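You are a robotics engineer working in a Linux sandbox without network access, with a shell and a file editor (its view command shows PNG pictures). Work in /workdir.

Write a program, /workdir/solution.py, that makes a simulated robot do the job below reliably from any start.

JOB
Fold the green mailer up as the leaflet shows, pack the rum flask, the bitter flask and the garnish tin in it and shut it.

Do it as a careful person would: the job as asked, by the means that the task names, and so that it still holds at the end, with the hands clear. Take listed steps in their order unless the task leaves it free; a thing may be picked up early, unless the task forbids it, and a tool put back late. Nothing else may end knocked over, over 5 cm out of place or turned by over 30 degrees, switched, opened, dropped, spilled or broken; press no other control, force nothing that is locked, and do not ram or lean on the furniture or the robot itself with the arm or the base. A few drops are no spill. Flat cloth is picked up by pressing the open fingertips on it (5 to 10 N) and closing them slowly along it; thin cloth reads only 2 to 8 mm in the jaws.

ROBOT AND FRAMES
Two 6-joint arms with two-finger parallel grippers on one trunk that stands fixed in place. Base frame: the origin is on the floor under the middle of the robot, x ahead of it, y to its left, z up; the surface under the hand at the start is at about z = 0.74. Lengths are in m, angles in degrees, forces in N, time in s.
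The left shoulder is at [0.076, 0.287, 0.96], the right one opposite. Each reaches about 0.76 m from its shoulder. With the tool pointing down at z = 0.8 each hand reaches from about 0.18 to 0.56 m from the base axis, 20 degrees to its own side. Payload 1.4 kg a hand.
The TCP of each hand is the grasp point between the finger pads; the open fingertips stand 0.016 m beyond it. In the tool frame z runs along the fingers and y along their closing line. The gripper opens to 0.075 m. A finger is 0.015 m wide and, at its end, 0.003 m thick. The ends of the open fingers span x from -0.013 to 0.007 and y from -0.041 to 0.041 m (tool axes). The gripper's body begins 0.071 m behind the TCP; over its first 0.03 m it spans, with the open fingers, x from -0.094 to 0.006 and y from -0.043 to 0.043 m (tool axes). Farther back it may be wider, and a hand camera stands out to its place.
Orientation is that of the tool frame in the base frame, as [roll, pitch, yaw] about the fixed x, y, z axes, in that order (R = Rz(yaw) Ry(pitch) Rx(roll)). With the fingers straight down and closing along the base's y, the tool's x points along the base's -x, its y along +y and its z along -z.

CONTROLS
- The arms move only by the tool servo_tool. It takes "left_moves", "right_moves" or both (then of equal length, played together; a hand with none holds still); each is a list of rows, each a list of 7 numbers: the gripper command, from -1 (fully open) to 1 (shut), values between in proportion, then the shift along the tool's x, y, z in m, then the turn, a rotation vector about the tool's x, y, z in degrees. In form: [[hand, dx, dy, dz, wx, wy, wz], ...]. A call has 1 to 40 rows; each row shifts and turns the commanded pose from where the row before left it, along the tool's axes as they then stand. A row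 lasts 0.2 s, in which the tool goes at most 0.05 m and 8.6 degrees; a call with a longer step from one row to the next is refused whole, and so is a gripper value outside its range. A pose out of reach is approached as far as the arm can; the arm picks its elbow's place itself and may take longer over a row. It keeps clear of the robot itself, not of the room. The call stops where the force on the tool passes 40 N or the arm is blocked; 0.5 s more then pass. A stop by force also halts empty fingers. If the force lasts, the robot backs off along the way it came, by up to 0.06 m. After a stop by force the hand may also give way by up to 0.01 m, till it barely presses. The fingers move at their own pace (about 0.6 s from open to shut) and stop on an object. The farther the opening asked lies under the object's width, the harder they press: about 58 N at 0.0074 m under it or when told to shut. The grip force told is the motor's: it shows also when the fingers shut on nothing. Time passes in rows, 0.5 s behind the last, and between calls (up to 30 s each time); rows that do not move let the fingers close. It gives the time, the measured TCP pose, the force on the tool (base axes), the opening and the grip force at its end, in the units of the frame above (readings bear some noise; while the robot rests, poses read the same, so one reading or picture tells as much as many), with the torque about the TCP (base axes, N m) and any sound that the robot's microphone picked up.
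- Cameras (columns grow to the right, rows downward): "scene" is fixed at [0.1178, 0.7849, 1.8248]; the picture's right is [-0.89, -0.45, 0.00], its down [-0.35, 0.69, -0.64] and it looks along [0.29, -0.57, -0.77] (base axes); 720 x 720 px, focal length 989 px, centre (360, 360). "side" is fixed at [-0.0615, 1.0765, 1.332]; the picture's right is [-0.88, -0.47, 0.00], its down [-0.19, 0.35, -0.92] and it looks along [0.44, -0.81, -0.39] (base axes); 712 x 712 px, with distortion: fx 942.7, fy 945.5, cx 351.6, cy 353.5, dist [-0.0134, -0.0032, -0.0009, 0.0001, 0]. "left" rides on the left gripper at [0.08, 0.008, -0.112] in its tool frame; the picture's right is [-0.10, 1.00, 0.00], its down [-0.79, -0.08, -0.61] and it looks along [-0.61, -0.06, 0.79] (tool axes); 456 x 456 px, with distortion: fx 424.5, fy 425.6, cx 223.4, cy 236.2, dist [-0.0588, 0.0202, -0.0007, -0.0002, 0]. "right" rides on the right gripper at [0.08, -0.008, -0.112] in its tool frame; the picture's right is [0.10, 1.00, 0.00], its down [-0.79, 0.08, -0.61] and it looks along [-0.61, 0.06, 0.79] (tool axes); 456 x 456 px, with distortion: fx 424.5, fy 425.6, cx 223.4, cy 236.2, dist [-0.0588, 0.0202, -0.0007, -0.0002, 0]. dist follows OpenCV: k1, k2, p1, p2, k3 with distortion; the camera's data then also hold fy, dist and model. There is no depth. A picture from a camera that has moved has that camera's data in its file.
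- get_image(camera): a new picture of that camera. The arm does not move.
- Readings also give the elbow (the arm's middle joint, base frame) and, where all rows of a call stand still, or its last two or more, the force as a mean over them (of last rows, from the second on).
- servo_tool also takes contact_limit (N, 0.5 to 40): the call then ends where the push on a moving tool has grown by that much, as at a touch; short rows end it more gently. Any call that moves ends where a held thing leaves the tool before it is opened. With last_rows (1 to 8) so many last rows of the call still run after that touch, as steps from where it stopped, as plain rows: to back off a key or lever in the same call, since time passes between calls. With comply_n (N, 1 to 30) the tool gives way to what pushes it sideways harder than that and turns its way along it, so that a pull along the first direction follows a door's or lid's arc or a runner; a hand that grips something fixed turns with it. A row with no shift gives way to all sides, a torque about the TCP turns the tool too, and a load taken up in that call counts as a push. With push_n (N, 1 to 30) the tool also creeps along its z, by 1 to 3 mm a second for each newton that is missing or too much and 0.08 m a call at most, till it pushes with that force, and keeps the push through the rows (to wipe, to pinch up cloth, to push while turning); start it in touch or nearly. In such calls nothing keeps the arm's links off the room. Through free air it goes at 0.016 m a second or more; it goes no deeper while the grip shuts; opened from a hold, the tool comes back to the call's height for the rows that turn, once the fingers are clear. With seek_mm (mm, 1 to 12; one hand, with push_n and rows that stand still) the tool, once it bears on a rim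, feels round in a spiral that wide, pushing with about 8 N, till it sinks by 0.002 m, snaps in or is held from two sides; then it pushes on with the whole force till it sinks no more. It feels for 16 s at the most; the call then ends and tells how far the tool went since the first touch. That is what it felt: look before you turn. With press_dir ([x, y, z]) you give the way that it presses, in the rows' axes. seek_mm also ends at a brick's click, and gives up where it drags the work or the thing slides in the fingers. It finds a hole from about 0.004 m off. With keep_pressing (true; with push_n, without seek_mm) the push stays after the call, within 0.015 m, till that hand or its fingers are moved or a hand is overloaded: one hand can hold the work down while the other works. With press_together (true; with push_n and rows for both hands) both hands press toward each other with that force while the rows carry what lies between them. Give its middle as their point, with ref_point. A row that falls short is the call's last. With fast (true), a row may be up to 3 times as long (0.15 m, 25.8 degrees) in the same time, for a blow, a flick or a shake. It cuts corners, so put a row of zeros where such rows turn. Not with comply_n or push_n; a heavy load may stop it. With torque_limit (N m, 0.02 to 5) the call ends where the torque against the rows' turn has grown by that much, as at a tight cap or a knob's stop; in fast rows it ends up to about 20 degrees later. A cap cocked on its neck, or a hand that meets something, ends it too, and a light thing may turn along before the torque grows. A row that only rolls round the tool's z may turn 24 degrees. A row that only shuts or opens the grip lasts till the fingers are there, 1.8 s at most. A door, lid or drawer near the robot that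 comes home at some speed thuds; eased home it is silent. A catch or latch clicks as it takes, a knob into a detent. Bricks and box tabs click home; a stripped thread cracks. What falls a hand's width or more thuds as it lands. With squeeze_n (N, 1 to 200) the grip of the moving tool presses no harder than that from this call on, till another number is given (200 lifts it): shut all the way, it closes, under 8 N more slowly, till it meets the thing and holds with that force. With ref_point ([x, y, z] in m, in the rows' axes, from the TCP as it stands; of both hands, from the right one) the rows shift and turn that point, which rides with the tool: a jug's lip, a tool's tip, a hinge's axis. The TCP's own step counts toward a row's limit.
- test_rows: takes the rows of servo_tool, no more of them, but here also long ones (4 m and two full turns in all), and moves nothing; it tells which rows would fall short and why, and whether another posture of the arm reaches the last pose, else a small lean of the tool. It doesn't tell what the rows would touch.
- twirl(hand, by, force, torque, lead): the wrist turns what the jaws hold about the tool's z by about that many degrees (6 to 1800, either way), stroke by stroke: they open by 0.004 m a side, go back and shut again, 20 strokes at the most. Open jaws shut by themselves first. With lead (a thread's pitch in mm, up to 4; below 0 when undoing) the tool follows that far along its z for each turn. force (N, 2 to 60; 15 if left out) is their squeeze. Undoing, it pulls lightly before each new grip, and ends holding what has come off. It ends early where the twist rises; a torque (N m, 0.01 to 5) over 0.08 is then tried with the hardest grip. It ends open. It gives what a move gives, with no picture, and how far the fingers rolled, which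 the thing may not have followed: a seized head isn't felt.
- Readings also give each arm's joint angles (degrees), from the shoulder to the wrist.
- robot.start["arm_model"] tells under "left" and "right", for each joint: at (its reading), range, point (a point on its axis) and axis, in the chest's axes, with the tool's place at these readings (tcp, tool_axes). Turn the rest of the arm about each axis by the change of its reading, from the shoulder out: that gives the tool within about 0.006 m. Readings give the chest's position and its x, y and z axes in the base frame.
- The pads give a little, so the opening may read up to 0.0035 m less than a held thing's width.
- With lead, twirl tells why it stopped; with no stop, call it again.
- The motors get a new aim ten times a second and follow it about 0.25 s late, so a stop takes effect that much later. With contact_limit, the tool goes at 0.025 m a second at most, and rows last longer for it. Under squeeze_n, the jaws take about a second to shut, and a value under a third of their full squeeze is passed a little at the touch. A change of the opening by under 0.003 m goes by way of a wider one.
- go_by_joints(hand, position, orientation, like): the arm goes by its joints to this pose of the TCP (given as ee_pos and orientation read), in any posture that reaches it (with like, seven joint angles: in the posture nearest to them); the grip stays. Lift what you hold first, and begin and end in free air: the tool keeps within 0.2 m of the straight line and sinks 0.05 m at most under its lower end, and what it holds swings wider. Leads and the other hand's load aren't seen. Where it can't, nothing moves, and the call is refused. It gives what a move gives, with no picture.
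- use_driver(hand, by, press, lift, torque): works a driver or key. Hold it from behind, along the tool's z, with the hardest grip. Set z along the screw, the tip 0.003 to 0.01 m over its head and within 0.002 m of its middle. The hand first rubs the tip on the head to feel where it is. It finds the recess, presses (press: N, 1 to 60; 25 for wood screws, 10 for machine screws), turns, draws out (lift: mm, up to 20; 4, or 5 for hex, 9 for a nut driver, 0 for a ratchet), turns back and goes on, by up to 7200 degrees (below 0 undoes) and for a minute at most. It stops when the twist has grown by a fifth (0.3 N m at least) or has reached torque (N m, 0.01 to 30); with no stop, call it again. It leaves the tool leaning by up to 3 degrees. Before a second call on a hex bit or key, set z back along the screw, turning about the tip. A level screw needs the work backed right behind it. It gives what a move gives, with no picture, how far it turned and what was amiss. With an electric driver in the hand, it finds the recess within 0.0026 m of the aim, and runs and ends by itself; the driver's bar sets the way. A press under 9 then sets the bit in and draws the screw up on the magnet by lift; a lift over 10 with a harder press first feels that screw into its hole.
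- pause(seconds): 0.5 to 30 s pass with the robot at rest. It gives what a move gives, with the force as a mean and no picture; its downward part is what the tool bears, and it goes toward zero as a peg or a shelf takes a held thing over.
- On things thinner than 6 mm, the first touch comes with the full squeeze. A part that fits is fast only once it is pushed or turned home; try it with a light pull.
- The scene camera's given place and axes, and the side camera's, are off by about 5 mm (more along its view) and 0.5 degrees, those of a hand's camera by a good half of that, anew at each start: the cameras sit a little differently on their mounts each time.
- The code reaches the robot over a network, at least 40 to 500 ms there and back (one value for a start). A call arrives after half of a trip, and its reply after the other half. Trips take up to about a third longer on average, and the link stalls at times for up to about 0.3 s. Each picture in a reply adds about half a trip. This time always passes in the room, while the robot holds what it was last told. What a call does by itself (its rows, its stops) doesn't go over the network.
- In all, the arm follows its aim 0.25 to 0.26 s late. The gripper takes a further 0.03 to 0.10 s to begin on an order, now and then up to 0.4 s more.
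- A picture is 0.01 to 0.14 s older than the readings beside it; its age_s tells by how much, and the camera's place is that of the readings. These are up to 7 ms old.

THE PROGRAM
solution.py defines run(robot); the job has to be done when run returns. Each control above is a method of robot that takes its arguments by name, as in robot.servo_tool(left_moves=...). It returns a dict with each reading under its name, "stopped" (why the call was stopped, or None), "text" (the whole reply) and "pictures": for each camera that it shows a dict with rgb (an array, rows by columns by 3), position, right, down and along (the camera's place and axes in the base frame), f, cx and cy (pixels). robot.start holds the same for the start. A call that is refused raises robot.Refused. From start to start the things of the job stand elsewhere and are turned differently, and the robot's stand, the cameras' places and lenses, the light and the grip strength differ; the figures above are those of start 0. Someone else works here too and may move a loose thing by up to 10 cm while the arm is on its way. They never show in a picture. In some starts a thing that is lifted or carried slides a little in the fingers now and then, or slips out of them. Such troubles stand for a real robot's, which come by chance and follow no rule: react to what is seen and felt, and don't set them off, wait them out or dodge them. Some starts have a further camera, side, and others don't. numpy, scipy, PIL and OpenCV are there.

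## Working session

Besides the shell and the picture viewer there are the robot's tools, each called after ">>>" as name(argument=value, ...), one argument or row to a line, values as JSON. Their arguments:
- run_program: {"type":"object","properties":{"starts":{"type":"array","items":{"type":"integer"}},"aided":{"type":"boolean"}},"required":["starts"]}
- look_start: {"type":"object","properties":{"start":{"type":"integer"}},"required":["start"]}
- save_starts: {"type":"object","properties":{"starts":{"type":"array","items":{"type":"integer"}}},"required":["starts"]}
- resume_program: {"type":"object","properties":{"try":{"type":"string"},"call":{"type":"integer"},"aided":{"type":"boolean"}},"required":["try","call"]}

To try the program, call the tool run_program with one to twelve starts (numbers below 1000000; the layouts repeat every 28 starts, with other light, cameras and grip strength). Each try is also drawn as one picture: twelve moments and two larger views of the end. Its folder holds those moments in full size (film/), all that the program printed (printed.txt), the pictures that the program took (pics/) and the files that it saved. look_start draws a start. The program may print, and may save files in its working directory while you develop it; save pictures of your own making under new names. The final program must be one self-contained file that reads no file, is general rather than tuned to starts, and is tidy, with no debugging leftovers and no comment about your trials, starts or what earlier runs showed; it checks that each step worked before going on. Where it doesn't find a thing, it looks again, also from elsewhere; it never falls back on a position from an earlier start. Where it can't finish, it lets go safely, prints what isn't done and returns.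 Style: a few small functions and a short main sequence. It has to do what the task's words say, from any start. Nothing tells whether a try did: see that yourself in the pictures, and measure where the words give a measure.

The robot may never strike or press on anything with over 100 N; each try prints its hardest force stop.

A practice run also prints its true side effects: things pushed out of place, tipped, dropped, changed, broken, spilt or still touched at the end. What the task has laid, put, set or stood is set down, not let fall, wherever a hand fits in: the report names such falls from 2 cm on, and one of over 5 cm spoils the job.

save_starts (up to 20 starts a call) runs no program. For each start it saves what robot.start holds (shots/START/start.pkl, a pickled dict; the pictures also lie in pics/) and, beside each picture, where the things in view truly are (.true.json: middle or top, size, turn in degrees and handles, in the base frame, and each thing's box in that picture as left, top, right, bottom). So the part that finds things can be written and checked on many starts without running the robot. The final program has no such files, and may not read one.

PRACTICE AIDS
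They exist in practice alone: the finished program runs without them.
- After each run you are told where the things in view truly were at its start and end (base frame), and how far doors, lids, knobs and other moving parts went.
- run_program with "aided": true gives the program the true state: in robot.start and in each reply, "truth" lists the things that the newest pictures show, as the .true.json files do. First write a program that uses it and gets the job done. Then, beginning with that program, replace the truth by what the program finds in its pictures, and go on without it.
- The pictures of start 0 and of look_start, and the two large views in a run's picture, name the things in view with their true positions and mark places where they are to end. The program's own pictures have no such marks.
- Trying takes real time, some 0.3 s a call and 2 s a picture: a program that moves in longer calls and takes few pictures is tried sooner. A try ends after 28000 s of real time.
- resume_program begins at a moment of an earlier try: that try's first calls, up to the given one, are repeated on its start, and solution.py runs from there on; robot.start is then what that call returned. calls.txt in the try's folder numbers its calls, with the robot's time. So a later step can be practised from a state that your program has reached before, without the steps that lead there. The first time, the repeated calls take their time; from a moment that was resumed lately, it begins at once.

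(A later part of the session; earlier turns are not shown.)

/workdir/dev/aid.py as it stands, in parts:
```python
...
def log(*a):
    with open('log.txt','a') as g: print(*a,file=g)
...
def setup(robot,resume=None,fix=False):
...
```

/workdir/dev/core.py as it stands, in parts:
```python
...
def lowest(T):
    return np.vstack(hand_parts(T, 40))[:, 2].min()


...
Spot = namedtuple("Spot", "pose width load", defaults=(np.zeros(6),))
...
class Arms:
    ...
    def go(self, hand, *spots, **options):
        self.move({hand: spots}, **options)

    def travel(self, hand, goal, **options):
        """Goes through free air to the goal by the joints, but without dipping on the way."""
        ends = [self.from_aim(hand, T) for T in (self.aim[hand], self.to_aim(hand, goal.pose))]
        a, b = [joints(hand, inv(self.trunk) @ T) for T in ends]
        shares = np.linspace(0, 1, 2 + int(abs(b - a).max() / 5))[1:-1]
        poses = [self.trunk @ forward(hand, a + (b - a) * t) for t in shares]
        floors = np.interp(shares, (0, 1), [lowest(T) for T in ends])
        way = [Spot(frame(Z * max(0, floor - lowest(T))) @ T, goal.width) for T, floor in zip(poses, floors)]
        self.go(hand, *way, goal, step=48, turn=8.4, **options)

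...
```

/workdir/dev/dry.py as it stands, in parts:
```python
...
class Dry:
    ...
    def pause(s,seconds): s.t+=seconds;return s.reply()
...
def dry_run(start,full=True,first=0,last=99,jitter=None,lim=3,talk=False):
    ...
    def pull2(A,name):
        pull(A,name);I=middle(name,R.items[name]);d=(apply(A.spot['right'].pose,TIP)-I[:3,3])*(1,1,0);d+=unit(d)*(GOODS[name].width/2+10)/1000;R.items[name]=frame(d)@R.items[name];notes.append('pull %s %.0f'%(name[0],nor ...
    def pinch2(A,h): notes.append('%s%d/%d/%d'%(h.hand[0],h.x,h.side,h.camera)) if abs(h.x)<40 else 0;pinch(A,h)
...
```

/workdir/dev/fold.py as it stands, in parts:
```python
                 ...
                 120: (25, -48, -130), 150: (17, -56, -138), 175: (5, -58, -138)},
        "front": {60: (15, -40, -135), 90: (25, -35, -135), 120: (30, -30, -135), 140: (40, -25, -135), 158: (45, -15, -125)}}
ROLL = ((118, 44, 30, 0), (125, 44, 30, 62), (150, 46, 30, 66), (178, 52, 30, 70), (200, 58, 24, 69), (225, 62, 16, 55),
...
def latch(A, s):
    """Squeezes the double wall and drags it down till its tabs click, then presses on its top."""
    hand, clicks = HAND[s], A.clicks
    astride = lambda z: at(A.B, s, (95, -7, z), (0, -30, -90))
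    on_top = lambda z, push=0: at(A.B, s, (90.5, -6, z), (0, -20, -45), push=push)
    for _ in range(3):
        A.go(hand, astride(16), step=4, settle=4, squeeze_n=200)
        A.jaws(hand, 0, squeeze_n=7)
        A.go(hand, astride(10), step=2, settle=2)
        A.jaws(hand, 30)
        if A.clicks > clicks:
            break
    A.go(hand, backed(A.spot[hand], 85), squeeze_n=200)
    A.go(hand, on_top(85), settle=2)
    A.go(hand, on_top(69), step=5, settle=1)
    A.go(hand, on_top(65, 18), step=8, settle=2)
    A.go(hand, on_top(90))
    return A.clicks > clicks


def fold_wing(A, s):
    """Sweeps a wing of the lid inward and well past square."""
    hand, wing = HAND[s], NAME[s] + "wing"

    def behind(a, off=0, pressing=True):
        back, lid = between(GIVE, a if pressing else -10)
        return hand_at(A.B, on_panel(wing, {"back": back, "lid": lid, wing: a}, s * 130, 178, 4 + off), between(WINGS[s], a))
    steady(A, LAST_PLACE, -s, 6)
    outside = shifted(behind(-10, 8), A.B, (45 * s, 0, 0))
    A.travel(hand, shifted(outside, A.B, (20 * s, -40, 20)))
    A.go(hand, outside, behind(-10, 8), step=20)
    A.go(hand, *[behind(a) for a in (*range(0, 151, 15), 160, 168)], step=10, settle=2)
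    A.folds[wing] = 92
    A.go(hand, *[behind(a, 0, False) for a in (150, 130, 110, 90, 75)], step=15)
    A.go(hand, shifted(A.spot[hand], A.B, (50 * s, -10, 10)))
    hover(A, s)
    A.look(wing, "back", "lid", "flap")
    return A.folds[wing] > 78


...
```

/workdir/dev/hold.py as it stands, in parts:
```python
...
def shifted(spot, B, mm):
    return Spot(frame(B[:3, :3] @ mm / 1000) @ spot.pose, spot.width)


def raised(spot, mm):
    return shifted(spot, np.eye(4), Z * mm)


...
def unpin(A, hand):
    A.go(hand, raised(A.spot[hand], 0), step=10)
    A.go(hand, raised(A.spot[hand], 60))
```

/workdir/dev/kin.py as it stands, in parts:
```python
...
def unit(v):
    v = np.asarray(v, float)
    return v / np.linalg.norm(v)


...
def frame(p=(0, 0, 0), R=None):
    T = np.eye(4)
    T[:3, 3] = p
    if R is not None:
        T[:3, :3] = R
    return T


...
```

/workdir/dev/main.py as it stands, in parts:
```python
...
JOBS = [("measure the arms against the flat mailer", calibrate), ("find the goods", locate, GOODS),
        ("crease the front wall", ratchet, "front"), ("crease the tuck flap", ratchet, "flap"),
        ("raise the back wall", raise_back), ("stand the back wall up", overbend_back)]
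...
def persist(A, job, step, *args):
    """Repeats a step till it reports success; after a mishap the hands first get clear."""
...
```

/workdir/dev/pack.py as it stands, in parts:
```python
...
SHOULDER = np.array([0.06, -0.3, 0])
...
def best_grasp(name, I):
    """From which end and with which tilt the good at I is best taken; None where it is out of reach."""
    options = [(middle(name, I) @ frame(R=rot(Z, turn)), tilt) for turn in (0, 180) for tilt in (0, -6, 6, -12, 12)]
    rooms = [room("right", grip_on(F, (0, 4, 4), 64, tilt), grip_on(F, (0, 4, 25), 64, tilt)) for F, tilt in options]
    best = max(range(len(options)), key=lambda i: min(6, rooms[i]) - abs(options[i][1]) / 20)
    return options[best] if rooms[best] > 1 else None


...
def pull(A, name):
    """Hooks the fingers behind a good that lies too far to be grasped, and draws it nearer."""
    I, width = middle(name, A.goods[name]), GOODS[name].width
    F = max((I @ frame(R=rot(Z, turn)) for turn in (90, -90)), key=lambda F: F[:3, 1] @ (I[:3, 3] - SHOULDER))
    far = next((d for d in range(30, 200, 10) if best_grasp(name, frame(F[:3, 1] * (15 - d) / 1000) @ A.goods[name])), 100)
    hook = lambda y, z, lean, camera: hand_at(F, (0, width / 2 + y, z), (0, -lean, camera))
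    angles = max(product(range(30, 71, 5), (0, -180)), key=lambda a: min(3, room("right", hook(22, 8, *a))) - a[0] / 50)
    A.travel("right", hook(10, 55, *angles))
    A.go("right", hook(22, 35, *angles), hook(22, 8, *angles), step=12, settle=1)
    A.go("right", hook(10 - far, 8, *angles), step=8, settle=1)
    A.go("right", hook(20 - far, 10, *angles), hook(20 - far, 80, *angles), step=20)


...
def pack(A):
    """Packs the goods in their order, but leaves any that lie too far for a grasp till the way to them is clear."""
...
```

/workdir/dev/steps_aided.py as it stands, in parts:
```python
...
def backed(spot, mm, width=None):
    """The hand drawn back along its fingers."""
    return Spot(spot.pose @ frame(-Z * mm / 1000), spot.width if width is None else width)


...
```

```bash
cd /workdir; python3 - <<'E'
p='/workdir/dev/core.py';s=open(p).read()
s=s.replace("""        way = [Spot(frame(Z * max(0, floor - lowest(T))) @ T, goal.width) for T, floor in zip(poses, floors)]
""","""        width = min(self.grip[hand], goal.width)
        way = [Spot(frame(Z * max(0, floor - lowest(T))) @ T, width) for T, floor in zip(poses, floors)]
""")
open(p,'w').write(s)
p='/workdir/dev/fold.py';s=open(p).read()
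s=s.replace("""    A.go(hand, on_top(90))
""","""    A.go(hand, on_top(90), shifted(on_top(100), A.B, (70 * s, -15, 0)))
""")
s=s.replace('''"front": {60: (15, -40, -135)''','''"front": {0: (20, -30, -135), 60: (15, -40, -135)''')
open(p,'w').write(s)
p='/workdir/dev/hold.py';s=open(p).read()
s=s.replace("""    A.go(hand, raised(A.spot[hand], 0), step=10)
    A.go(hand, raised(A.spot[hand], 60))""","""    A.go(hand, raised(A.spot[hand], 0), step=10)
    A.go(hand, raised(A.spot[hand], 45))""")
open(p,'w').write(s)
E
python3 - <<'E'
import sys;sys.path[:0]=['/workdir/dev']
from dry import *
R,n=dry_run(26,2,lim=0)
for k,v in R.out.items(): print(k,' | '.join(v))
E
```

```text
pin:180<raise_back:58 r/fr:-3
pin:181<raise_back:58 r/fr:-2
raise_back:63 l/flap:-3
raise_back:64 l/flap:-3
raise_back:65 l/flap:-3
unpin:185<raise_back:67 r/fr:-2
overbend_back:100 r/rwing:-3
overbend_back:101 r/rbkE:-2 r/rwing:-3
overbend_back:104 r/lid:-3 r/rbkE:-3 r/rwing:-3
fold_ear:124 r/fr:-3 r/rfrE:-4 | l/fr:-3 l/lfrE:-4
fold_ear:126 r/rfrE:-2 | l/lfrE:-2
roll_side:165 r/rwing:-3 | r/rwing:-2 r/router:-4 r/rtop:-3 r/rinner:-2 | r/rfrE:-0 r/router:-3 r/rtop:-3 r/rinner:-3 | l/lwing:-3 | l/lwing:-2 l/louter:-4 l/ltop:-3 l/linner:-2 | l/lfrE:-0 l/louter:-3 l/ltop:-3 l/linner:-3
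latch:178 r/rfrE:-0 r/router:-2 r/rtop:-2 r/rinner:-3 | l/lfrE:-0 l/louter:-3 l/ltop:-2 l/linner:-3
latch:179 r/router:-1 r/rtop:-1 r/rinner:-1 | l/louter:-1 l/ltop:-1 l/linner:-1
latch:180 r/rfrE:-0 r/router:-3 r/rtop:-3 r/rinner:-3 | l/lfrE:-0 l/louter:-3 l/ltop:-3 l/linner:-3
latch:181 r/rfrE:-0 r/router:-3 r/rtop:-3 r/rinner:-3 | l/lfrE:-0 l/louter:-3 l/ltop:-3 l/linner:-3
latch:185 r/flap:-1 | hands:-0 l/flap:-0
latch:186 r/flap:-0 | hands:-4 l/lid:-0
latch:187 r/lid:-0 | hands:-5 l/lid:-0
latch:188 r/flap:-3 | l/flap:-2
fold_wing:203 r/flap:-1 r/rwing:-3 | l/flap:-3 l/lwing:-2
fold_wing:205 r/rwing:-1 | l/flap:-3 l/lwing:-1
```

```bash
cd /workdir; python3 - <<'E'
p='/workdir/dev/fold.py';s=open(p).read()
old=s[s.index('    A.go(hand, backed(A.spot[hand], 85), squeeze_n=200)'):s.index('def fold_wing')]
new='''    A.go(hand, backed(A.spot[hand], 85), squeeze_n=200)
    if A.clicks == clicks:
        A.go(hand, on_top(85), settle=2)
        A.go(hand, on_top(69), step=5, settle=1)
        A.go(hand, on_top(65, 18), step=8, settle=2)
        A.go(hand, on_top(90))
    A.go(hand, shifted(A.spot[hand], A.B, (70 * s, -10, 10)))
    return A.clicks > clicks


'''
s=s.replace(old,new);open(p,'w').write(s)
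p='/workdir/dev/aid.py';s=open(p).read()
s+='''
def drive(robot,resume=None,fix=False,stop=99,stage=None,before=None):
    import main,pack,hold
    main.print=lambda *a:(print(*a),log(*a))
    A=setup(robot,resume,fix)
    if not resume: A.stage=1
    if stage is not None: A.stage=stage
    if before: before(A)
    try:
        while A.stage<min(stop,len(main.JOBS)):
            A.last=A.robot.pause(seconds=.5);log('== stage',A.stage,main.JOBS[A.stage][0],'call',A.calls,'t %.0f'%A.last['clock'])
            main.persist(A,*main.JOBS[A.stage]);A.stage+=1
    except Trouble as e: main.print('TROUBLE',A.stage,e)
    A.last=A.robot.pause(seconds=.5);log('== end',A.stage,'call',A.calls);return A
'''
open(p,'w').write(s)
E
cat > solution.py <<'E'
import sys; sys.path[:0]=['/workdir/dev','/workdir']
from aid import *
def run(robot):
    drive(robot,fix=True)
E
(timeout 560 python3 dev/dry.py 7 27 0 1 2 3 4 5 6 8 9 10 11 12 > /tmp/d1.txt 2>&1 &  timeout 560 python3 dev/dry.py 13 14 15 16 17 18 19 20 21 22 23 24 25 26 > /tmp/d2.txt 2>&1; wait); cat /tmp/d1.txt /tmp/d2.txt | cut -c1-200
```

```text
== 7 302 calls 650 s l-35/0/180 l-35/0/180 l-35/0/180
   raise_back:59 ltable:1
   raise_back:60 ltable:1
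   hover:65<overbend_back:107T l/lwing:2
   fold_ear:123 rtrunk:1
   hover:65<crease_flap:235T l/flap:2
== 27 318 calls 697 s l35/20/0 l-35/0/180 l-35/0/180 l-35/0/180 pull r 60
== 0 307 calls 665 s l35/0/180 l-35/0/180 l-35/0/180 pull g 60
== 1 302 calls 647 s l-35/0/180 l-35/0/180 l-35/0/180
   roll_side:157 rgoods:-7
   roll_side:159 rgoods:-7
   roll_side:162 rgoods:-4
== 2 302 calls 656 s l-35/-10/180 l-35/0/180 l-35/0/180
== 3 302 calls 654 s l-35/0/180 l-35/0/180 l-35/0/180
== 4 302 calls 654 s l-35/0/180 l-35/0/180 l-35/0/180
== 5 302 calls 654 s l-35/0/180 l-35/0/180 l-35/0/180
== 6 302 calls 657 s l-35/0/180 l-35/0/180 l-35/0/180
== 8 313 calls 677 s l35/20/0 l-35/10/180 l-35/0/180 l-35/0/180
   let_go:118 l/fr:3
== 9 302 calls 672 s l-35/0/180 l-35/0/180 l-35/0/180
== 10 312 calls 692 s l-35/0/180 l-35/0/180 l-35/0/180 pull r 32 pull r 60
== 11 302 calls 653 s l-35/0/180 l-35/0/180 l-35/0/180
== 12 302 calls 651 s l-35/0/180 l-35/0/180 l-35/0/180
   roll_side:157 rgoods:1
== 13 302 calls 660 s l-35/-10/180 l-35/0/180 l-35/0/180
   raise_back:59 ltable:1
   raise_back:60 ltable:1
   hover:65<overbend_back:107T l/lwing:2
   fold_ear:123 rgoods:-7 | rtrunk:1
   fold_ear:124 rgoods:-3
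   hover:65<crease_flap:235T l/flap:2
== 14 302 calls 656 s l35/0/180 l-35/0/180 l-35/0/180
   fold_ear:123 rtrunk:1
== 15 302 calls 662 s l-35/0/180 l-35/0/180 l-35/0/180
   fold_ear:124 rgoods:-5
   roll_side:157 rgoods:-1
   fetch:74T r/rwing:1
== 16 302 calls 662 s l-35/0/180 l-35/0/180 l-35/0/180
== 17 302 calls 664 s l-35/0/180 l-35/0/180 l-35/0/180
== 18 313 calls 673 s l35/0/0 l-35/0/180 l-35/0/180 l-35/0/180
   roll_side:157 rgoods:-6
   roll_side:159 rgoods:-6
== 19 317 calls 719 s l-35/0/180 l-35/0/180 l-35/0/180 pull b 42 pull b 60 pull r 120
== 20 302 calls 652 s l-35/0/180 l-35/0/180 l-35/0/180
== 21 312 calls 698 s l-35/0/180 l-35/0/180 l-35/0/180 pull r 32 pull r 60
== 22 312 calls 695 s l-35/0/180 l-35/0/180 l-35/0/180 pull r 32 pull r 60
== 23 302 calls 666 s l-35/0/180 l-35/0/180 l-35/0/180
== 24 303 calls 667 s l-35/0/180 l-35/0/180 l-35/0/180
== 25 302 calls 659 s l-35/-10/180 l-35/0/180 l-35/0/180
== 26 302 calls 663 s l-35/0/180 l-35/0/180 l-35/0/180
```

```bash
cd /workdir; python3 - <<'E'
p='/workdir/dev/dry.py';s=open(p).read()
s=s.replace("d+=unit(d)*(GOODS[name].width/2+10)/1000;","u=I[:3,0]*np.sign(I[:3,0]@(I[:3,3]-SHOULDER));d=u*(d@u-(GOODS[name].width/2+10)/1000);")
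open(p,'w').write(s)
p='/workdir/dev/pack.py';s=open(p).read()
s=s.replace("""    far = next((d for d in range(30, 200, 10) if best_grasp(name, frame(F[:3, 1] * (15 - d) / 1000) @ A.goods[name])), 100)
""","""    far = 25 + next((d for d in range(10, 160, 10) if best_grasp(name, frame(-F[:3, 1] * d / 1000) @ A.goods[name])), 60)
""").replace('hook(10 - far, 8, *angles), step=8','hook(-far, 8, *angles), step=8').replace("hook(20 - far, 10, *angles), hook(20 - far, 80, *angles)","hook(12 - far, 10, *angles), hook(12 - far, 80, *angles)")
open(p,'w').write(s)
E
cat > /tmp/sh.py <<'E'
import sys;sys.path[:0]=['/workdir/dev']
from dry import *
for s in map(int,sys.argv[1:]):
  for x,y in((.385,.275),(.385,.30),(.37,.275),(.41,.28)):
    SIDE_PLACE[1]=frame((x,y,.74),rot(Z,-90));R,n=dry_run(s,False,last=10);print('==',s,x,y,*n,flush=True)
    for k,v in R.out.items():
        if 'raise_back' not in k: print('    ',k,' | '.join(v))
E
(python3 /tmp/sh.py 1 13 15 18 > /tmp/d1.txt 2>&1 &)
```

```text
(no output)
```

>>> run_program(
  starts=[26,7,27,0],
  aided=true,
)

```text
start 26: the program ran to its end; ended at 325 s after 157 calls; force stops 0; side effects: none; picture: runs/061_start26/film.png
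truly, at the start (base frame, m): green mailer middle [0.434, 0.072, 0.741], turned -97.0 degrees; rum flask middle [0.603, -0.36, 0.76], turned 101.0 degrees; green mailer inside top [0.437, 0.071, 0.743], turned -97.0 degrees; bitter flask middle [0.585, -0.27, 0.76], turned 97.0 degrees; garnish tin middle [0.567, -0.18, 0.759], turned 104.0 degrees; green mailer front wall middle [0.346, 0.082, 0.741], turned to 0.0 degrees (shut 90.0, open 0.0); green mailer right front ear middle [0.334, -0.038, 0.741], turned to -0.0 degrees (shut 90.0, open 0.0); green mailer left front ear middle [0.361, 0.201, 0.741], turned to -0.0 degrees (shut 90.0, open 0.0); green mailer right outer wall middle [0.419, -0.058, 0.741], turned to -0.0 degrees (shut 90.0, open 0.0); green mailer right wall top middle [0.415, -0.092, 0.741], turned to 0.0 degrees (shut 90.0, open 0.0); green mailer right inner wall middle [0.411, -0.126, 0.741], turned to 0.0 degrees (shut 90.0, open 0.0); green mailer left outer wall middle [0.448, 0.201, 0.741], turned to -0.0 degrees (shut 90.0, open 0.0); green mailer back wall middle [0.521, 0.062, 0.741], turned to -0.0 degrees (shut 90.0, open 0.0); green mailer right back ear middle [0.506, -0.057, 0.741], turned to 0.0 degrees (shut 90.0, open 0.0); green mailer left wall top middle [0.452, 0.235, 0.741], turned to 0.0 degrees (shut 90.0, open 0.0); green mailer left inner wall middle [0.456, 0.269, 0.741], turned to 0.0 degrees (shut 90.0, open 0.0)
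truly, at the end (base frame, m): green mailer middle [0.443, 0.066, 0.742], turned -97.0 degrees; rum flask middle [0.603, -0.36, 0.76], turned 101.0 degrees; green mailer inside top [0.447, 0.066, 0.743], turned -97.0 degrees; bitter flask middle [0.585, -0.27, 0.76], turned 97.0 degrees; garnish tin middle [0.567, -0.18, 0.759], turned 104.0 degrees; green mailer front wall middle [0.358, 0.076, 0.751], turned to 18.7 degrees (shut 90.0, open 0.0); green mailer left front ear middle [0.373, 0.195, 0.751], turned to 0.0 degrees (shut 90.0, open 0.0); green mailer left outer wall middle [0.458, 0.195, 0.742], turned to 0.0 degrees (shut 90.0, open 0.0); green mailer right front ear middle [0.345, -0.043, 0.751], turned to -0.0 degrees (shut 90.0, open 0.0); green mailer left wall top middle [0.462, 0.23, 0.742], turned to 0.0 degrees (shut 90.0, open 0.0); green mailer back wall middle [0.531, 0.056, 0.742], turned to -0.0 degrees (shut 90.0, open 0.0); green mailer right outer wall middle [0.428, -0.063, 0.742], turned to 0.0 degrees (shut 90.0, open 0.0); green mailer left back ear middle [0.543, 0.175, 0.742], turned to 0.0 degrees (shut 90.0, open 0.0); green mailer left inner wall middle [0.466, 0.264, 0.742], turned to -0.0 degrees (shut 90.0, open 0.0); green mailer right wall top middle [0.424, -0.097, 0.742], turned to -0.0 degrees (shut 90.0, open 0.0); green mailer right back ear middle [0.515, -0.063, 0.742], turned to 0.1 degrees (shut 90.0, open 0.0)
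truly, parts that move: green mailer front wall turns from 90 (shut) to 0 (open) degrees: 0 at the start, 0 to 44.5 on the way, 18.7 at the end; green mailer right front ear turns from 90 (shut) to 0 (open) degrees: -0 at the start, -0 to -0 on the way, -0 at the end; green mailer left front ear turns from 90 (shut) to 0 (open) degrees: -0 at the start, -0 to -0 on the way, 0 at the end; green mailer right outer wall turns from 90 (shut) to 0 (open) degrees: -0 at the start, -0 to 0.1 on the way, 0 at the end; green mailer right wall top turns from 90 (shut) to 0 (open) degrees: 0 at the start, 0 to 0 on the way, -0 at the end; green mailer right inner wall turns from 90 (shut) to 0 (open) degrees: 0 at the start, 0 to 0 on the way, 0 at the end; green mailer left outer wall turns from 90 (shut) to 0 (open) degrees: -0 at the start, -0 to 0.3 on the way, 0 at the end; green mailer back wall turns from 90 (shut) to 0 (open) degrees: -0 at the start, -0 to -0 on the way, -0 at the end
While trying to crease the tuck flap: the front wall is not between the fingers.
While trying to crease the tuck flap: the front wall is not between the fingers.
While trying to crease the tuck flap: the front wall is not between the fingers.
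While trying to crease the tuck flap: the front wall is not between the fingers.
TROUBLE 3 could not crease the tuck flap

start 7: the program ran to its end; ended at 364 s after 202 calls; force stops 0; side effects: none; picture: runs/061_start7/film.png
truly, at the start (base frame, m): green mailer middle [0.339, 0.252, 0.741], turned -80.0 degrees; rum flask middle [0.513, -0.299, 0.76], turned 100.0 degrees; green mailer inside top [0.343, 0.252, 0.743], turned -80.0 degrees; bitter flask middle [0.496, -0.209, 0.76], turned 96.0 degrees; garnish tin middle [0.479, -0.119, 0.759], turned 103.0 degrees; green mailer right front ear middle [0.274, 0.119, 0.741], turned to -0.0 degrees (shut 90.0, open 0.0); green mailer right outer wall middle [0.361, 0.123, 0.741], turned to -0.0 degrees (shut 90.0, open 0.0); green mailer right wall top middle [0.367, 0.089, 0.741], turned to 0.0 degrees (shut 90.0, open 0.0); green mailer right inner wall middle [0.373, 0.055, 0.741], turned to 0.0 degrees (shut 90.0, open 0.0); green mailer front wall middle [0.253, 0.237, 0.741], turned to 0.0 degrees (shut 90.0, open 0.0); green mailer right back ear middle [0.445, 0.148, 0.741], turned to 0.0 degrees (shut 90.0, open 0.0); green mailer back wall middle [0.426, 0.266, 0.741], turned to -0.0 degrees (shut 90.0, open 0.0); green mailer right lid wing middle [0.53, 0.172, 0.741], turned to 0.0 degrees (shut 90.0, open 0.0); green mailer left front ear middle [0.234, 0.355, 0.741], turned to -0.0 degrees (shut 90.0, open 0.0); green mailer lid middle [0.511, 0.281, 0.741], turned to -0.0 degrees (shut 90.0, open 0.0); green mailer left outer wall middle [0.318, 0.38, 0.741], turned to -0.0 degrees (shut 90.0, open 0.0)
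truly, at the end (base frame, m): green mailer middle [0.374, 0.252, 0.742], turned -81.0 degrees; rum flask middle [0.513, -0.299, 0.76], turned 100.0 degrees; green mailer inside top [0.378, 0.253, 0.743], turned -81.0 degrees; bitter flask middle [0.496, -0.209, 0.76], turned 96.0 degrees; garnish tin middle [0.479, -0.119, 0.759], turned 103.0 degrees; green mailer front wall middle [0.289, 0.239, 0.752], turned to 19.7 degrees (shut 90.0, open 0.0); green mailer left front ear middle [0.273, 0.358, 0.752], turned to 0.0 degrees (shut 90.0, open 0.0); green mailer left outer wall middle [0.355, 0.38, 0.742], turned to 0.0 degrees (shut 90.0, open 0.0); green mailer right front ear middle [0.308, 0.121, 0.752], turned to 0.0 degrees (shut 90.0, open 0.0); green mailer left wall top middle [0.35, 0.415, 0.742], turned to -0.0 degrees (shut 90.0, open 0.0); green mailer back wall middle [0.462, 0.265, 0.742], turned to -0.0 degrees (shut 90.0, open 0.0); green mailer left back ear middle [0.442, 0.383, 0.742], turned to 0.1 degrees (shut 90.0, open 0.0); green mailer right outer wall middle [0.394, 0.123, 0.742], turned to 0.0 degrees (shut 90.0, open 0.0); green mailer left inner wall middle [0.345, 0.449, 0.742], turned to -0.0 degrees (shut 90.0, open 0.0); green mailer right wall top middle [0.399, 0.089, 0.742], turned to -0.0 degrees (shut 90.0, open 0.0); green mailer right back ear middle [0.478, 0.146, 0.742], turned to 0.2 degrees (shut 90.0, open 0.0)
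truly, parts that move: green mailer right front ear turns from 90 (shut) to 0 (open) degrees: -0 at the start, -0 to -0 on the way, 0 at the end; green mailer right outer wall turns from 90 (shut) to 0 (open) degrees: -0 at the start, -0 to 0.2 on the way, 0 at the end; green mailer right wall top turns from 90 (shut) to 0 (open) degrees: 0 at the start, 0 to 0 on the way, -0 at the end; green mailer right inner wall turns from 90 (shut) to 0 (open) degrees: 0 at the start, 0 to 0 on the way, 0 at the end; green mailer front wall turns from 90 (shut) to 0 (open) degrees: 0 at the start, 0 to 45.7 on the way, 19.7 at the end; green mailer right back ear turns from 90 (shut) to 0 (open) degrees: 0 at the start, 0 to 0.2 on the way, 0.2 at the end; green mailer back wall turns from 90 (shut) to 0 (open) degrees: -0 at the start, -0 to -0 on the way, -0 at the end; green mailer right lid wing turns from 90 (shut) to 0 (open) degrees: 0 at the start, 0 to 0 on the way, 0 at the end
While trying to crease the tuck flap: the front wall is not between the fingers.
While trying to crease the tuck flap: the front wall is not between the fingers.
While trying to crease the tuck flap: the front wall is not between the fingers.
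While trying to crease the tuck flap: the front wall is not between the fingers.
TROUBLE 3 could not crease the tuck flap

start 27: the program ran to its end; ended at 726 s after 408 calls; force stops 0; side effects: none; picture: runs/061_start27/film.png
truly, at the start (base frame, m): green mailer middle [0.563, 0.234, 0.741], turned 140.0 degrees; rum flask middle [0.693, -0.122, 0.76], turned -145.0 degrees; green mailer inside top [0.561, 0.231, 0.743], turned 140.0 degrees; bitter flask middle [0.618, -0.175, 0.76], turned -149.0 degrees; garnish tin middle [0.543, -0.228, 0.759], turned -142.0 degrees; green mailer right lid wing middle [0.367, 0.169, 0.741], turned to 0.0 degrees (shut 90.0, open 0.0); green mailer tuck flap middle [0.4, 0.035, 0.741], turned to -0.0 degrees (shut 90.0, open 0.0); green mailer lid middle [0.452, 0.099, 0.741], turned to -0.0 degrees (shut 90.0, open 0.0); green mailer right back ear middle [0.416, 0.243, 0.741], turned to 0.0 degrees (shut 90.0, open 0.0); green mailer back wall middle [0.507, 0.166, 0.741], turned to -0.0 degrees (shut 90.0, open 0.0); green mailer left lid wing middle [0.537, 0.029, 0.741], turned to 0.0 degrees (shut 90.0, open 0.0); green mailer right outer wall middle [0.463, 0.316, 0.741], turned to -0.0 degrees (shut 90.0, open 0.0); green mailer right wall top middle [0.436, 0.339, 0.741], turned to 0.0 degrees (shut 90.0, open 0.0); green mailer right inner wall middle [0.41, 0.36, 0.741], turned to 0.0 degrees (shut 90.0, open 0.0); green mailer left back ear middle [0.601, 0.091, 0.741], turned to 0.0 degrees (shut 90.0, open 0.0)
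truly, at the end (base frame, m): green mailer middle [0.4, 0.257, 0.742], turned -94.0 degrees; rum flask middle [0.693, -0.122, 0.76], turned -145.0 degrees; green mailer inside top [0.404, 0.257, 0.743], turned -94.0 degrees; bitter flask middle [0.618, -0.175, 0.76], turned -149.0 degrees; garnish tin middle [0.543, -0.228, 0.759], turned -142.0 degrees; green mailer right front ear middle [0.317, 0.142, 0.765], turned to 0.0 degrees (shut 90.0, open 0.0); green mailer right inner wall middle [0.387, 0.058, 0.742], turned to -0.0 degrees (shut 90.0, open 0.0); green mailer right wall top middle [0.389, 0.092, 0.742], turned to -0.0 degrees (shut 90.0, open 0.0); green mailer right outer wall middle [0.392, 0.127, 0.742], turned to 0.0 degrees (shut 90.0, open 0.0); green mailer left front ear middle [0.332, 0.381, 0.765], turned to -0.0 degrees (shut 90.0, open 0.0); green mailer front wall middle [0.324, 0.262, 0.766], turned to 51.0 degrees (shut 90.0, open 0.0); green mailer left lid wing middle [0.475, 0.363, 0.859], turned to 0.1 degrees (shut 90.0, open 0.0); green mailer right back ear middle [0.464, 0.136, 0.77], turned to -30.8 degrees (shut 90.0, open 0.0); green mailer left outer wall middle [0.408, 0.387, 0.742], turned to -0.0 degrees (shut 90.0, open 0.0); green mailer lid middle [0.468, 0.252, 0.859], turned to -0.3 degrees (shut 90.0, open 0.0); green mailer left wall top middle [0.41, 0.421, 0.742], turned to 0.6 degrees (shut 90.0, open 0.0)
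truly, parts that move: green mailer right lid wing turns from 90 (shut) to 0 (open) degrees: 0 at the start, 0 to 3.3 on the way, 1.2 at the end; green mailer tuck flap turns from 90 (shut) to 0 (open) degrees: -0 at the start, -20.4 to 48.5 on the way, -1.7 at the end; green mailer lid turns from 90 (shut) to 0 (open) degrees: -0 at the start, -0.5 to 10.4 on the way, -0.3 at the end; green mailer right back ear turns from 90 (shut) to 0 (open) degrees: 0 at the start, -57.1 to 0.6 on the way, -30.8 at the end; green mailer back wall turns from 90 (shut) to 0 (open) degrees: -0 at the start, -0.1 to 156.6 on the way, 83.9 at the end; green mailer left lid wing turns from 90 (shut) to 0 (open) degrees: 0 at the start, 0 to 0.1 on the way, 0.1 at the end; green mailer right outer wall turns from 90 (shut) to 0 (open) degrees: -0 at the start, -0 to 0.5 on the way, 0 at the end; green mailer right wall top turns from 90 (shut) to 0 (open) degrees: 0 at the start, 0 to 0 on the way, -0 at the end
/workdir/dev/aid.py:22: UserWarning: Optimal rotation is not uniquely or poorly defined for the given sets of vectors.
  R=Rotation.align_vectors(q,p)[0].as_matrix();return frame(Q.mean(0)-R@P.mean(0),R)
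While trying to crease the tuck flap: the front wall is not between the fingers.
While trying to fold the right front ear in: an arm fell short of its aim.
While trying to fold the right front ear in: an arm fell short of its aim.
While trying to fold the right front ear in: an arm fell short of its aim.
While trying to fold the right front ear in: an arm fell short of its aim.
TROUBLE 7 could not fold the right front ear in

start 0: the program ran to its end; ended at 350 s after 201 calls; force stops 1, the hardest at 40 N; side effects: none; picture: runs/061_start0/film.png
truly, at the start (base frame, m): green mailer middle [0.439, 0.19, 0.741], turned -125.0 degrees; rum flask middle [0.498, -0.172, 0.76], turned 4.0 degrees; green mailer inside top [0.442, 0.188, 0.743], turned -125.0 degrees; bitter flask middle [0.59, -0.165, 0.76], turned 0.0 degrees; garnish tin middle [0.682, -0.159, 0.759], turned 7.0 degrees; green mailer right inner wall middle [0.326, 0.027, 0.741], turned to 0.0 degrees (shut 90.0, open 0.0); green mailer right front ear middle [0.299, 0.141, 0.741], turned to -0.0 degrees (shut 90.0, open 0.0); green mailer right wall top middle [0.345, 0.055, 0.741], turned to 0.0 degrees (shut 90.0, open 0.0); green mailer right back ear middle [0.442, 0.043, 0.741], turned to 0.0 degrees (shut 90.0, open 0.0); green mailer right outer wall middle [0.365, 0.084, 0.741], turned to -0.0 degrees (shut 90.0, open 0.0); green mailer right lid wing middle [0.52, 0.0, 0.741], turned to 0.0 degrees (shut 90.0, open 0.0); goods board middle [0.59, -0.165, 0.745], turned -86.0 degrees; green mailer front wall middle [0.367, 0.24, 0.741], turned to 0.0 degrees (shut 90.0, open 0.0); green mailer back wall middle [0.511, 0.14, 0.741], turned to -0.0 degrees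 (shut 90.0, open 0.0); green mailer lid middle [0.582, 0.091, 0.741], turned to -0.0 degrees (shut 90.0, open 0.0); green mailer left front ear middle [0.436, 0.338, 0.741], turned to -0.0 degrees (shut 90.0, open 0.0)
truly, at the end (base frame, m): green mailer middle [0.42, 0.203, 0.742], turned -127.0 degrees; rum flask middle [0.498, -0.172, 0.76], turned 4.0 degrees; green mailer inside top [0.424, 0.201, 0.743], turned -127.0 degrees; bitter flask middle [0.59, -0.165, 0.76], turned 0.0 degrees; garnish tin middle [0.682, -0.159, 0.759], turned 7.0 degrees; green mailer front wall middle [0.351, 0.255, 0.748], turned to 12.7 degrees (shut 90.0, open 0.0); green mailer right front ear middle [0.28, 0.159, 0.748], turned to 0.0 degrees (shut 90.0, open 0.0); green mailer right outer wall middle [0.342, 0.099, 0.742], turned to 0.2 degrees (shut 90.0, open 0.0); green mailer right wall top middle [0.321, 0.071, 0.742], turned to -0.0 degrees (shut 90.0, open 0.0); green mailer left front ear middle [0.424, 0.351, 0.748], turned to 0.0 degrees (shut 90.0, open 0.0); green mailer back wall middle [0.491, 0.15, 0.742], turned to -0.3 degrees (shut 90.0, open 0.0); green mailer right back ear middle [0.417, 0.055, 0.742], turned to 0.1 degrees (shut 90.0, open 0.0); green mailer right inner wall middle [0.301, 0.044, 0.742], turned to -0.0 degrees (shut 90.0, open 0.0); green mailer left outer wall middle [0.499, 0.307, 0.742], turned to 0.1 degrees (shut 90.0, open 0.0); green mailer left wall top middle [0.52, 0.335, 0.742], turned to -0.1 degrees (shut 90.0, open 0.0); green mailer left back ear middle [0.562, 0.247, 0.742], turned to 0.0 degrees (shut 90.0, open 0.0)
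truly, parts that move: green mailer right inner wall turns from 90 (shut) to 0 (open) degrees: 0 at the start, 0 to 0 on the way, -0 at the end; green mailer right front ear turns from 90 (shut) to 0 (open) degrees: -0 at the start, -0 to -0 on the way, 0 at the end; green mailer right wall top turns from 90 (shut) to 0 (open) degrees: 0 at the start, 0 to 0 on the way, -0 at the end; green mailer right back ear turns from 90 (shut) to 0 (open) degrees: 0 at the start, 0 to 0.1 on the way, 0.1 at the end; green mailer right outer wall turns from 90 (shut) to 0 (open) degrees: -0 at the start, -0 to 0.6 on the way, 0.2 at the end; green mailer right lid wing turns from 90 (shut) to 0 (open) degrees: 0 at the start, 0 to 0 on the way, 0 at the end; green mailer front wall turns from 90 (shut) to 0 (open) degrees: 0 at the start, 0 to 43.2 on the way, 12.7 at the end; green mailer back wall turns from 90 (shut) to 0 (open) degrees: -0 at the start, -0.6 to -0 on the way, -0.3 at the end
While trying to crease the front wall: stopped in row 3 (left hand): the force on the tool passed its limit at 40 N (the readings are from after the stop); the commanded pose is now the measured one.
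While trying to crease the tuck flap: the front wall is not between the fingers.
While trying to crease the tuck flap: the front wall is not between the fingers.
While trying to crease the tuck flap: the front wall is not between the fingers.
While trying to crease the tuck flap: the front wall is not between the fingers.
TROUBLE 3 could not crease the tuck flap
```

```bash
cd /workdir; sed -n '/stage 2/,$p' runs/061_start26/log.txt | cut -c1-150 | head -42; echo; sed -n '/stage 2/,/While/p' runs/061_start0/log.txt | cut -c1-150 | tail -8;  cat /tmp/d1.txt
```

```text
== stage 2 crease the front wall call 61 t 155
#62 ratchet:27 r[350 -89 193]e[0 -1 -1]F[2 -2 -1]w74.9 
#63 ratchet:28 l[-35 -88 61]e[0 -1 1]F[0 0 1]w75.2 
  look ratchet:29 v3 n634 sh0.98 err[0.1 0.8 0.0] fr:0>-0(1)/0
#67 ratchet:33 l[-35 -88 10]e[0 -1 1]F[0 0 1]w75.2 
#68 ratchet:34 l[-33 -87 5]e[2 0 6]F[-6 -2 14]w74.9 
#69 ratchet:35 l[-35 -88 3]e[0 0 2]F[-6 -1 21]w75.0 
#70 ratchet:36 l[-35 -86 3]e[0 -2 2]F[-7 0 25]w66.8 
#71 ratchet:38 l[-36 -71 19]e[-1 5 -4]F[-1 5 10]w45.8 fr=7 box[1 -3 0|0 0 0] 
#72 ratchet:39 l[-36 -82 27]e[-1 -5 5]F[-2 3 14]w74.2 box[1 -3 0|0 0 0] 
#73 ratchet:40 l[-34 -88 30]e[1 -1 0]F[0 2 0]w74.6 box[1 -3 0|0 0 0] 
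  look ratchet:42 v3 n590 sh0.98 err[0.3 1.0 0.1] fr:7>6(1)/7
#77 ratchet:33 l[-34 -88 10]e[1 -1 1]F[0 -3 2]w74.6 
#78 ratchet:34 l[-32 -87 4]e[3 0 6]F[-6 -4 13]w74.6 
#79 ratchet:35 l[-35 -88 3]e[0 0 2]F[-5 2 23]w74.6 
#80 ratchet:36 l[-35 -86 3]e[0 -1 2]F[-4 -3 23]w66.0 
#81 ratchet:38 l[-36 -77 23]e[-1 -1 0]F[-1 -3 15]w58.4 fr=44 
#82 ratchet:39 l[-35 -83 27]e[0 -6 5]F[-1 3 10]w74.2 fr=16 
#83 ratchet:40 l[-35 -88 30]e[0 -1 0]F[0 2 -2]w75.0 
  look ratchet:42 v3 n575 sh0.98 err[0.2 0.9 0.1] fr:13>16(1)/16
#87 ratchet:43 l[-34 -89 90]e[1 -1 0]F[0 1 -2]w75.0 
== stage 3 crease the tuck flap call 88 t 196
#89 bring:154 r[347 -89 194]e[-1 0 0]F[0 -1 0]w74.9 
#90 pinch:98 l[-34 -94 62]e[1 0 0]F[1 3 0]w68.9 
  look pinch:99 v3 n567 sh0.98 err[0.2 0.4 0.1] fr:16>16(1)/16
#94 pinch:102 l[-35 -94 38]e[0 0 1]F[1 0 1]w68.9 
#95 pinch:103 l[-34 -95 8]e[1 -1 1]F[0 0 1]w68.9 
#96 pinch:104 l[-36 -97 11]e[-1 -2 4]F[2 -2 8]w37.6 fr=19 
#97 pinch:105 l[-32 -61 51]e[3 -3 -3]F[-2 -2 1]w0.0 
#98 pinch:106 l[-35 -60 54]e[0 -1 0]F[0 2 -1]w0.0 
While trying to crease the tuck flap: the front wall is not between the fingers.
#99 get_clear:20 l[-35 -60 54]e[0 -1 0]F[1 2 -1]w20.0 
#100 get_clear:21 l[-35 -61 143]e[0 0 -1]F[-1 -1 -2]w20.0 
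#101 get_clear:20 r[347 -88 194]e[0 0 0]F[-1 0 0]w74.9 
#102 get_clear:21 r[360 -91 281]e[0 0 -1]F[-1 -3 -2]w74.9 
  look  v3 n703 sh0.98 err[-0.1 0.4 0.1] fr:16>17(1)/18
#106 bring:154 r[347 -91 194]e[-1 0 0]F[1 4 1]w74.9 
#107 pinch:98 l[-36 -93 62]e[-1 0 0]F[1 2 0]w68.8 
  look pinch:99 v3 n569 sh0.98 err[-0.3 0.4 0.1] fr:17>18(1)/18
#111 pinch:102 l[-34 -92 39]e[1 1 2]F[-1 -1 2]w68.8 
#112 pinch:103 l[-35 -93 8]e[0 0 1]F[0 0 2]w68.8 
#113 pinch:104 l[-36 -95 11]e[-1 -2 3]F[1 -2 7]w38.6 

#80 ratchet:39 l[36 -84 26]e[1 -6 4]F[0 2 9]w74.6 box[1 -4 0|0 0 0] 
#81 ratchet:40 l[35 -88 28]e[0 -1 -2]F[-1 2 -1]w74.8 box[0 -4 0|0 0 0] 
  look ratchet:42 v3 n523 sh0.94 err[-0.5 1.6 0.1] fr:8>1(1)/1
#85 ratchet:33 l[36 -86 9]e[1 1 0]F[0 -1 1]w74.8 
#86 ratchet:34 l[35 -88 3]e[0 0 4]F[4 -4 24]w75.0 
#87 ratchet:35 l[37 -89 2]e[2 -2 1]F[1 1 25]w74.9 
#88 ratchet:36 l[35 -88 4]e[0 -4 3]F[3 2 8]w68.6 stopped in row 3 (left hand): the force on the tool passed its limit at 40 N (the readings are from a
While trying to crease the front wall: stopped in row 3 (left hand): the force on the tool passed its limit at 40 N (the readings are from after the s
== 1 0.385 0.275 l-35/0/180 l-35/0/180
     fold_ear:123 rtrunk:1
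     roll_side:157 rgoods:-6
     roll_side:159 rgoods:-6
== 1 0.385 0.3 l-35/0/180 l-35/0/180
     fold_ear:123 rtrunk:1
     roll_side:157 rgoods:-2
== 1 0.37 0.275 l-35/0/180 l-35/0/180
     fold_ear:123 rtrunk:-8
     fold_ear:124 rtrunk:-3
     roll_side:157 rgoods:-6
     roll_side:159 rgoods:-5
== 1 0.41 0.28 l-35/0/180 l-35/0/180
     roll_side:157 rgoods:-7
     roll_side:159 rgoods:-6
== 13 0.385 0.275 l-35/-10/180 l-35/0/180
     fold_ear:123 rgoods:-1 | rtrunk:1
== 13 0.385 0.3 l-35/-10/180 l-35/0/180
     fold_ear:123 rtrunk:1
== 13 0.37 0.275 l-35/-10/180 l-35/0/180
     fold_ear:123 rgoods:-0 | rtrunk:-8
     fold_ear:124 rtrunk:-3
== 13 0.41 0.28 l-35/-10/180 l-35/0/180
     fold_ear:123 rgoods:1
== 15 0.385 0.275 l-35/0/180 l-35/0/180
     fold_ear:123 rgoods:-3 | rtrunk:1
== 15 0.385 0.3 l-35/0/180 l-35/0/180
     fold_ear:123 rtrunk:1
== 15 0.37 0.275 l-35/0/180 l-35/0/180
     fold_ear:123 rgoods:0 | rtrunk:-8
     fold_ear:124 rtrunk:-3
== 15 0.41 0.28 l-35/0/180 l-35/0/180
     fold_ear:123 rgoods:-2
     roll_side:157 rgoods:2
== 18 0.385 0.275 l35/0/0 l-35/0/180 l-35/0/180
     fold_ear:123 rtrunk:1
     roll_side:157 rgoods:-4
     roll_side:159 rgoods:2
== 18 0.385 0.3 l35/0/0 l-35/0/180 l-35/0/180
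     fold_ear:123 rtrunk:1
== 18 0.37 0.275 l35/0/0 l-35/0/180 l-35/0/180
     fold_ear:123 rtrunk:-8
     fold_ear:124 rtrunk:-3
     roll_side:157 rgoods:-1
== 18 0.41 0.28 l35/0/0 l-35/0/180 l-35/0/180
     roll_side:157 rgoods:-6
     roll_side:159 rgoods:-0
```

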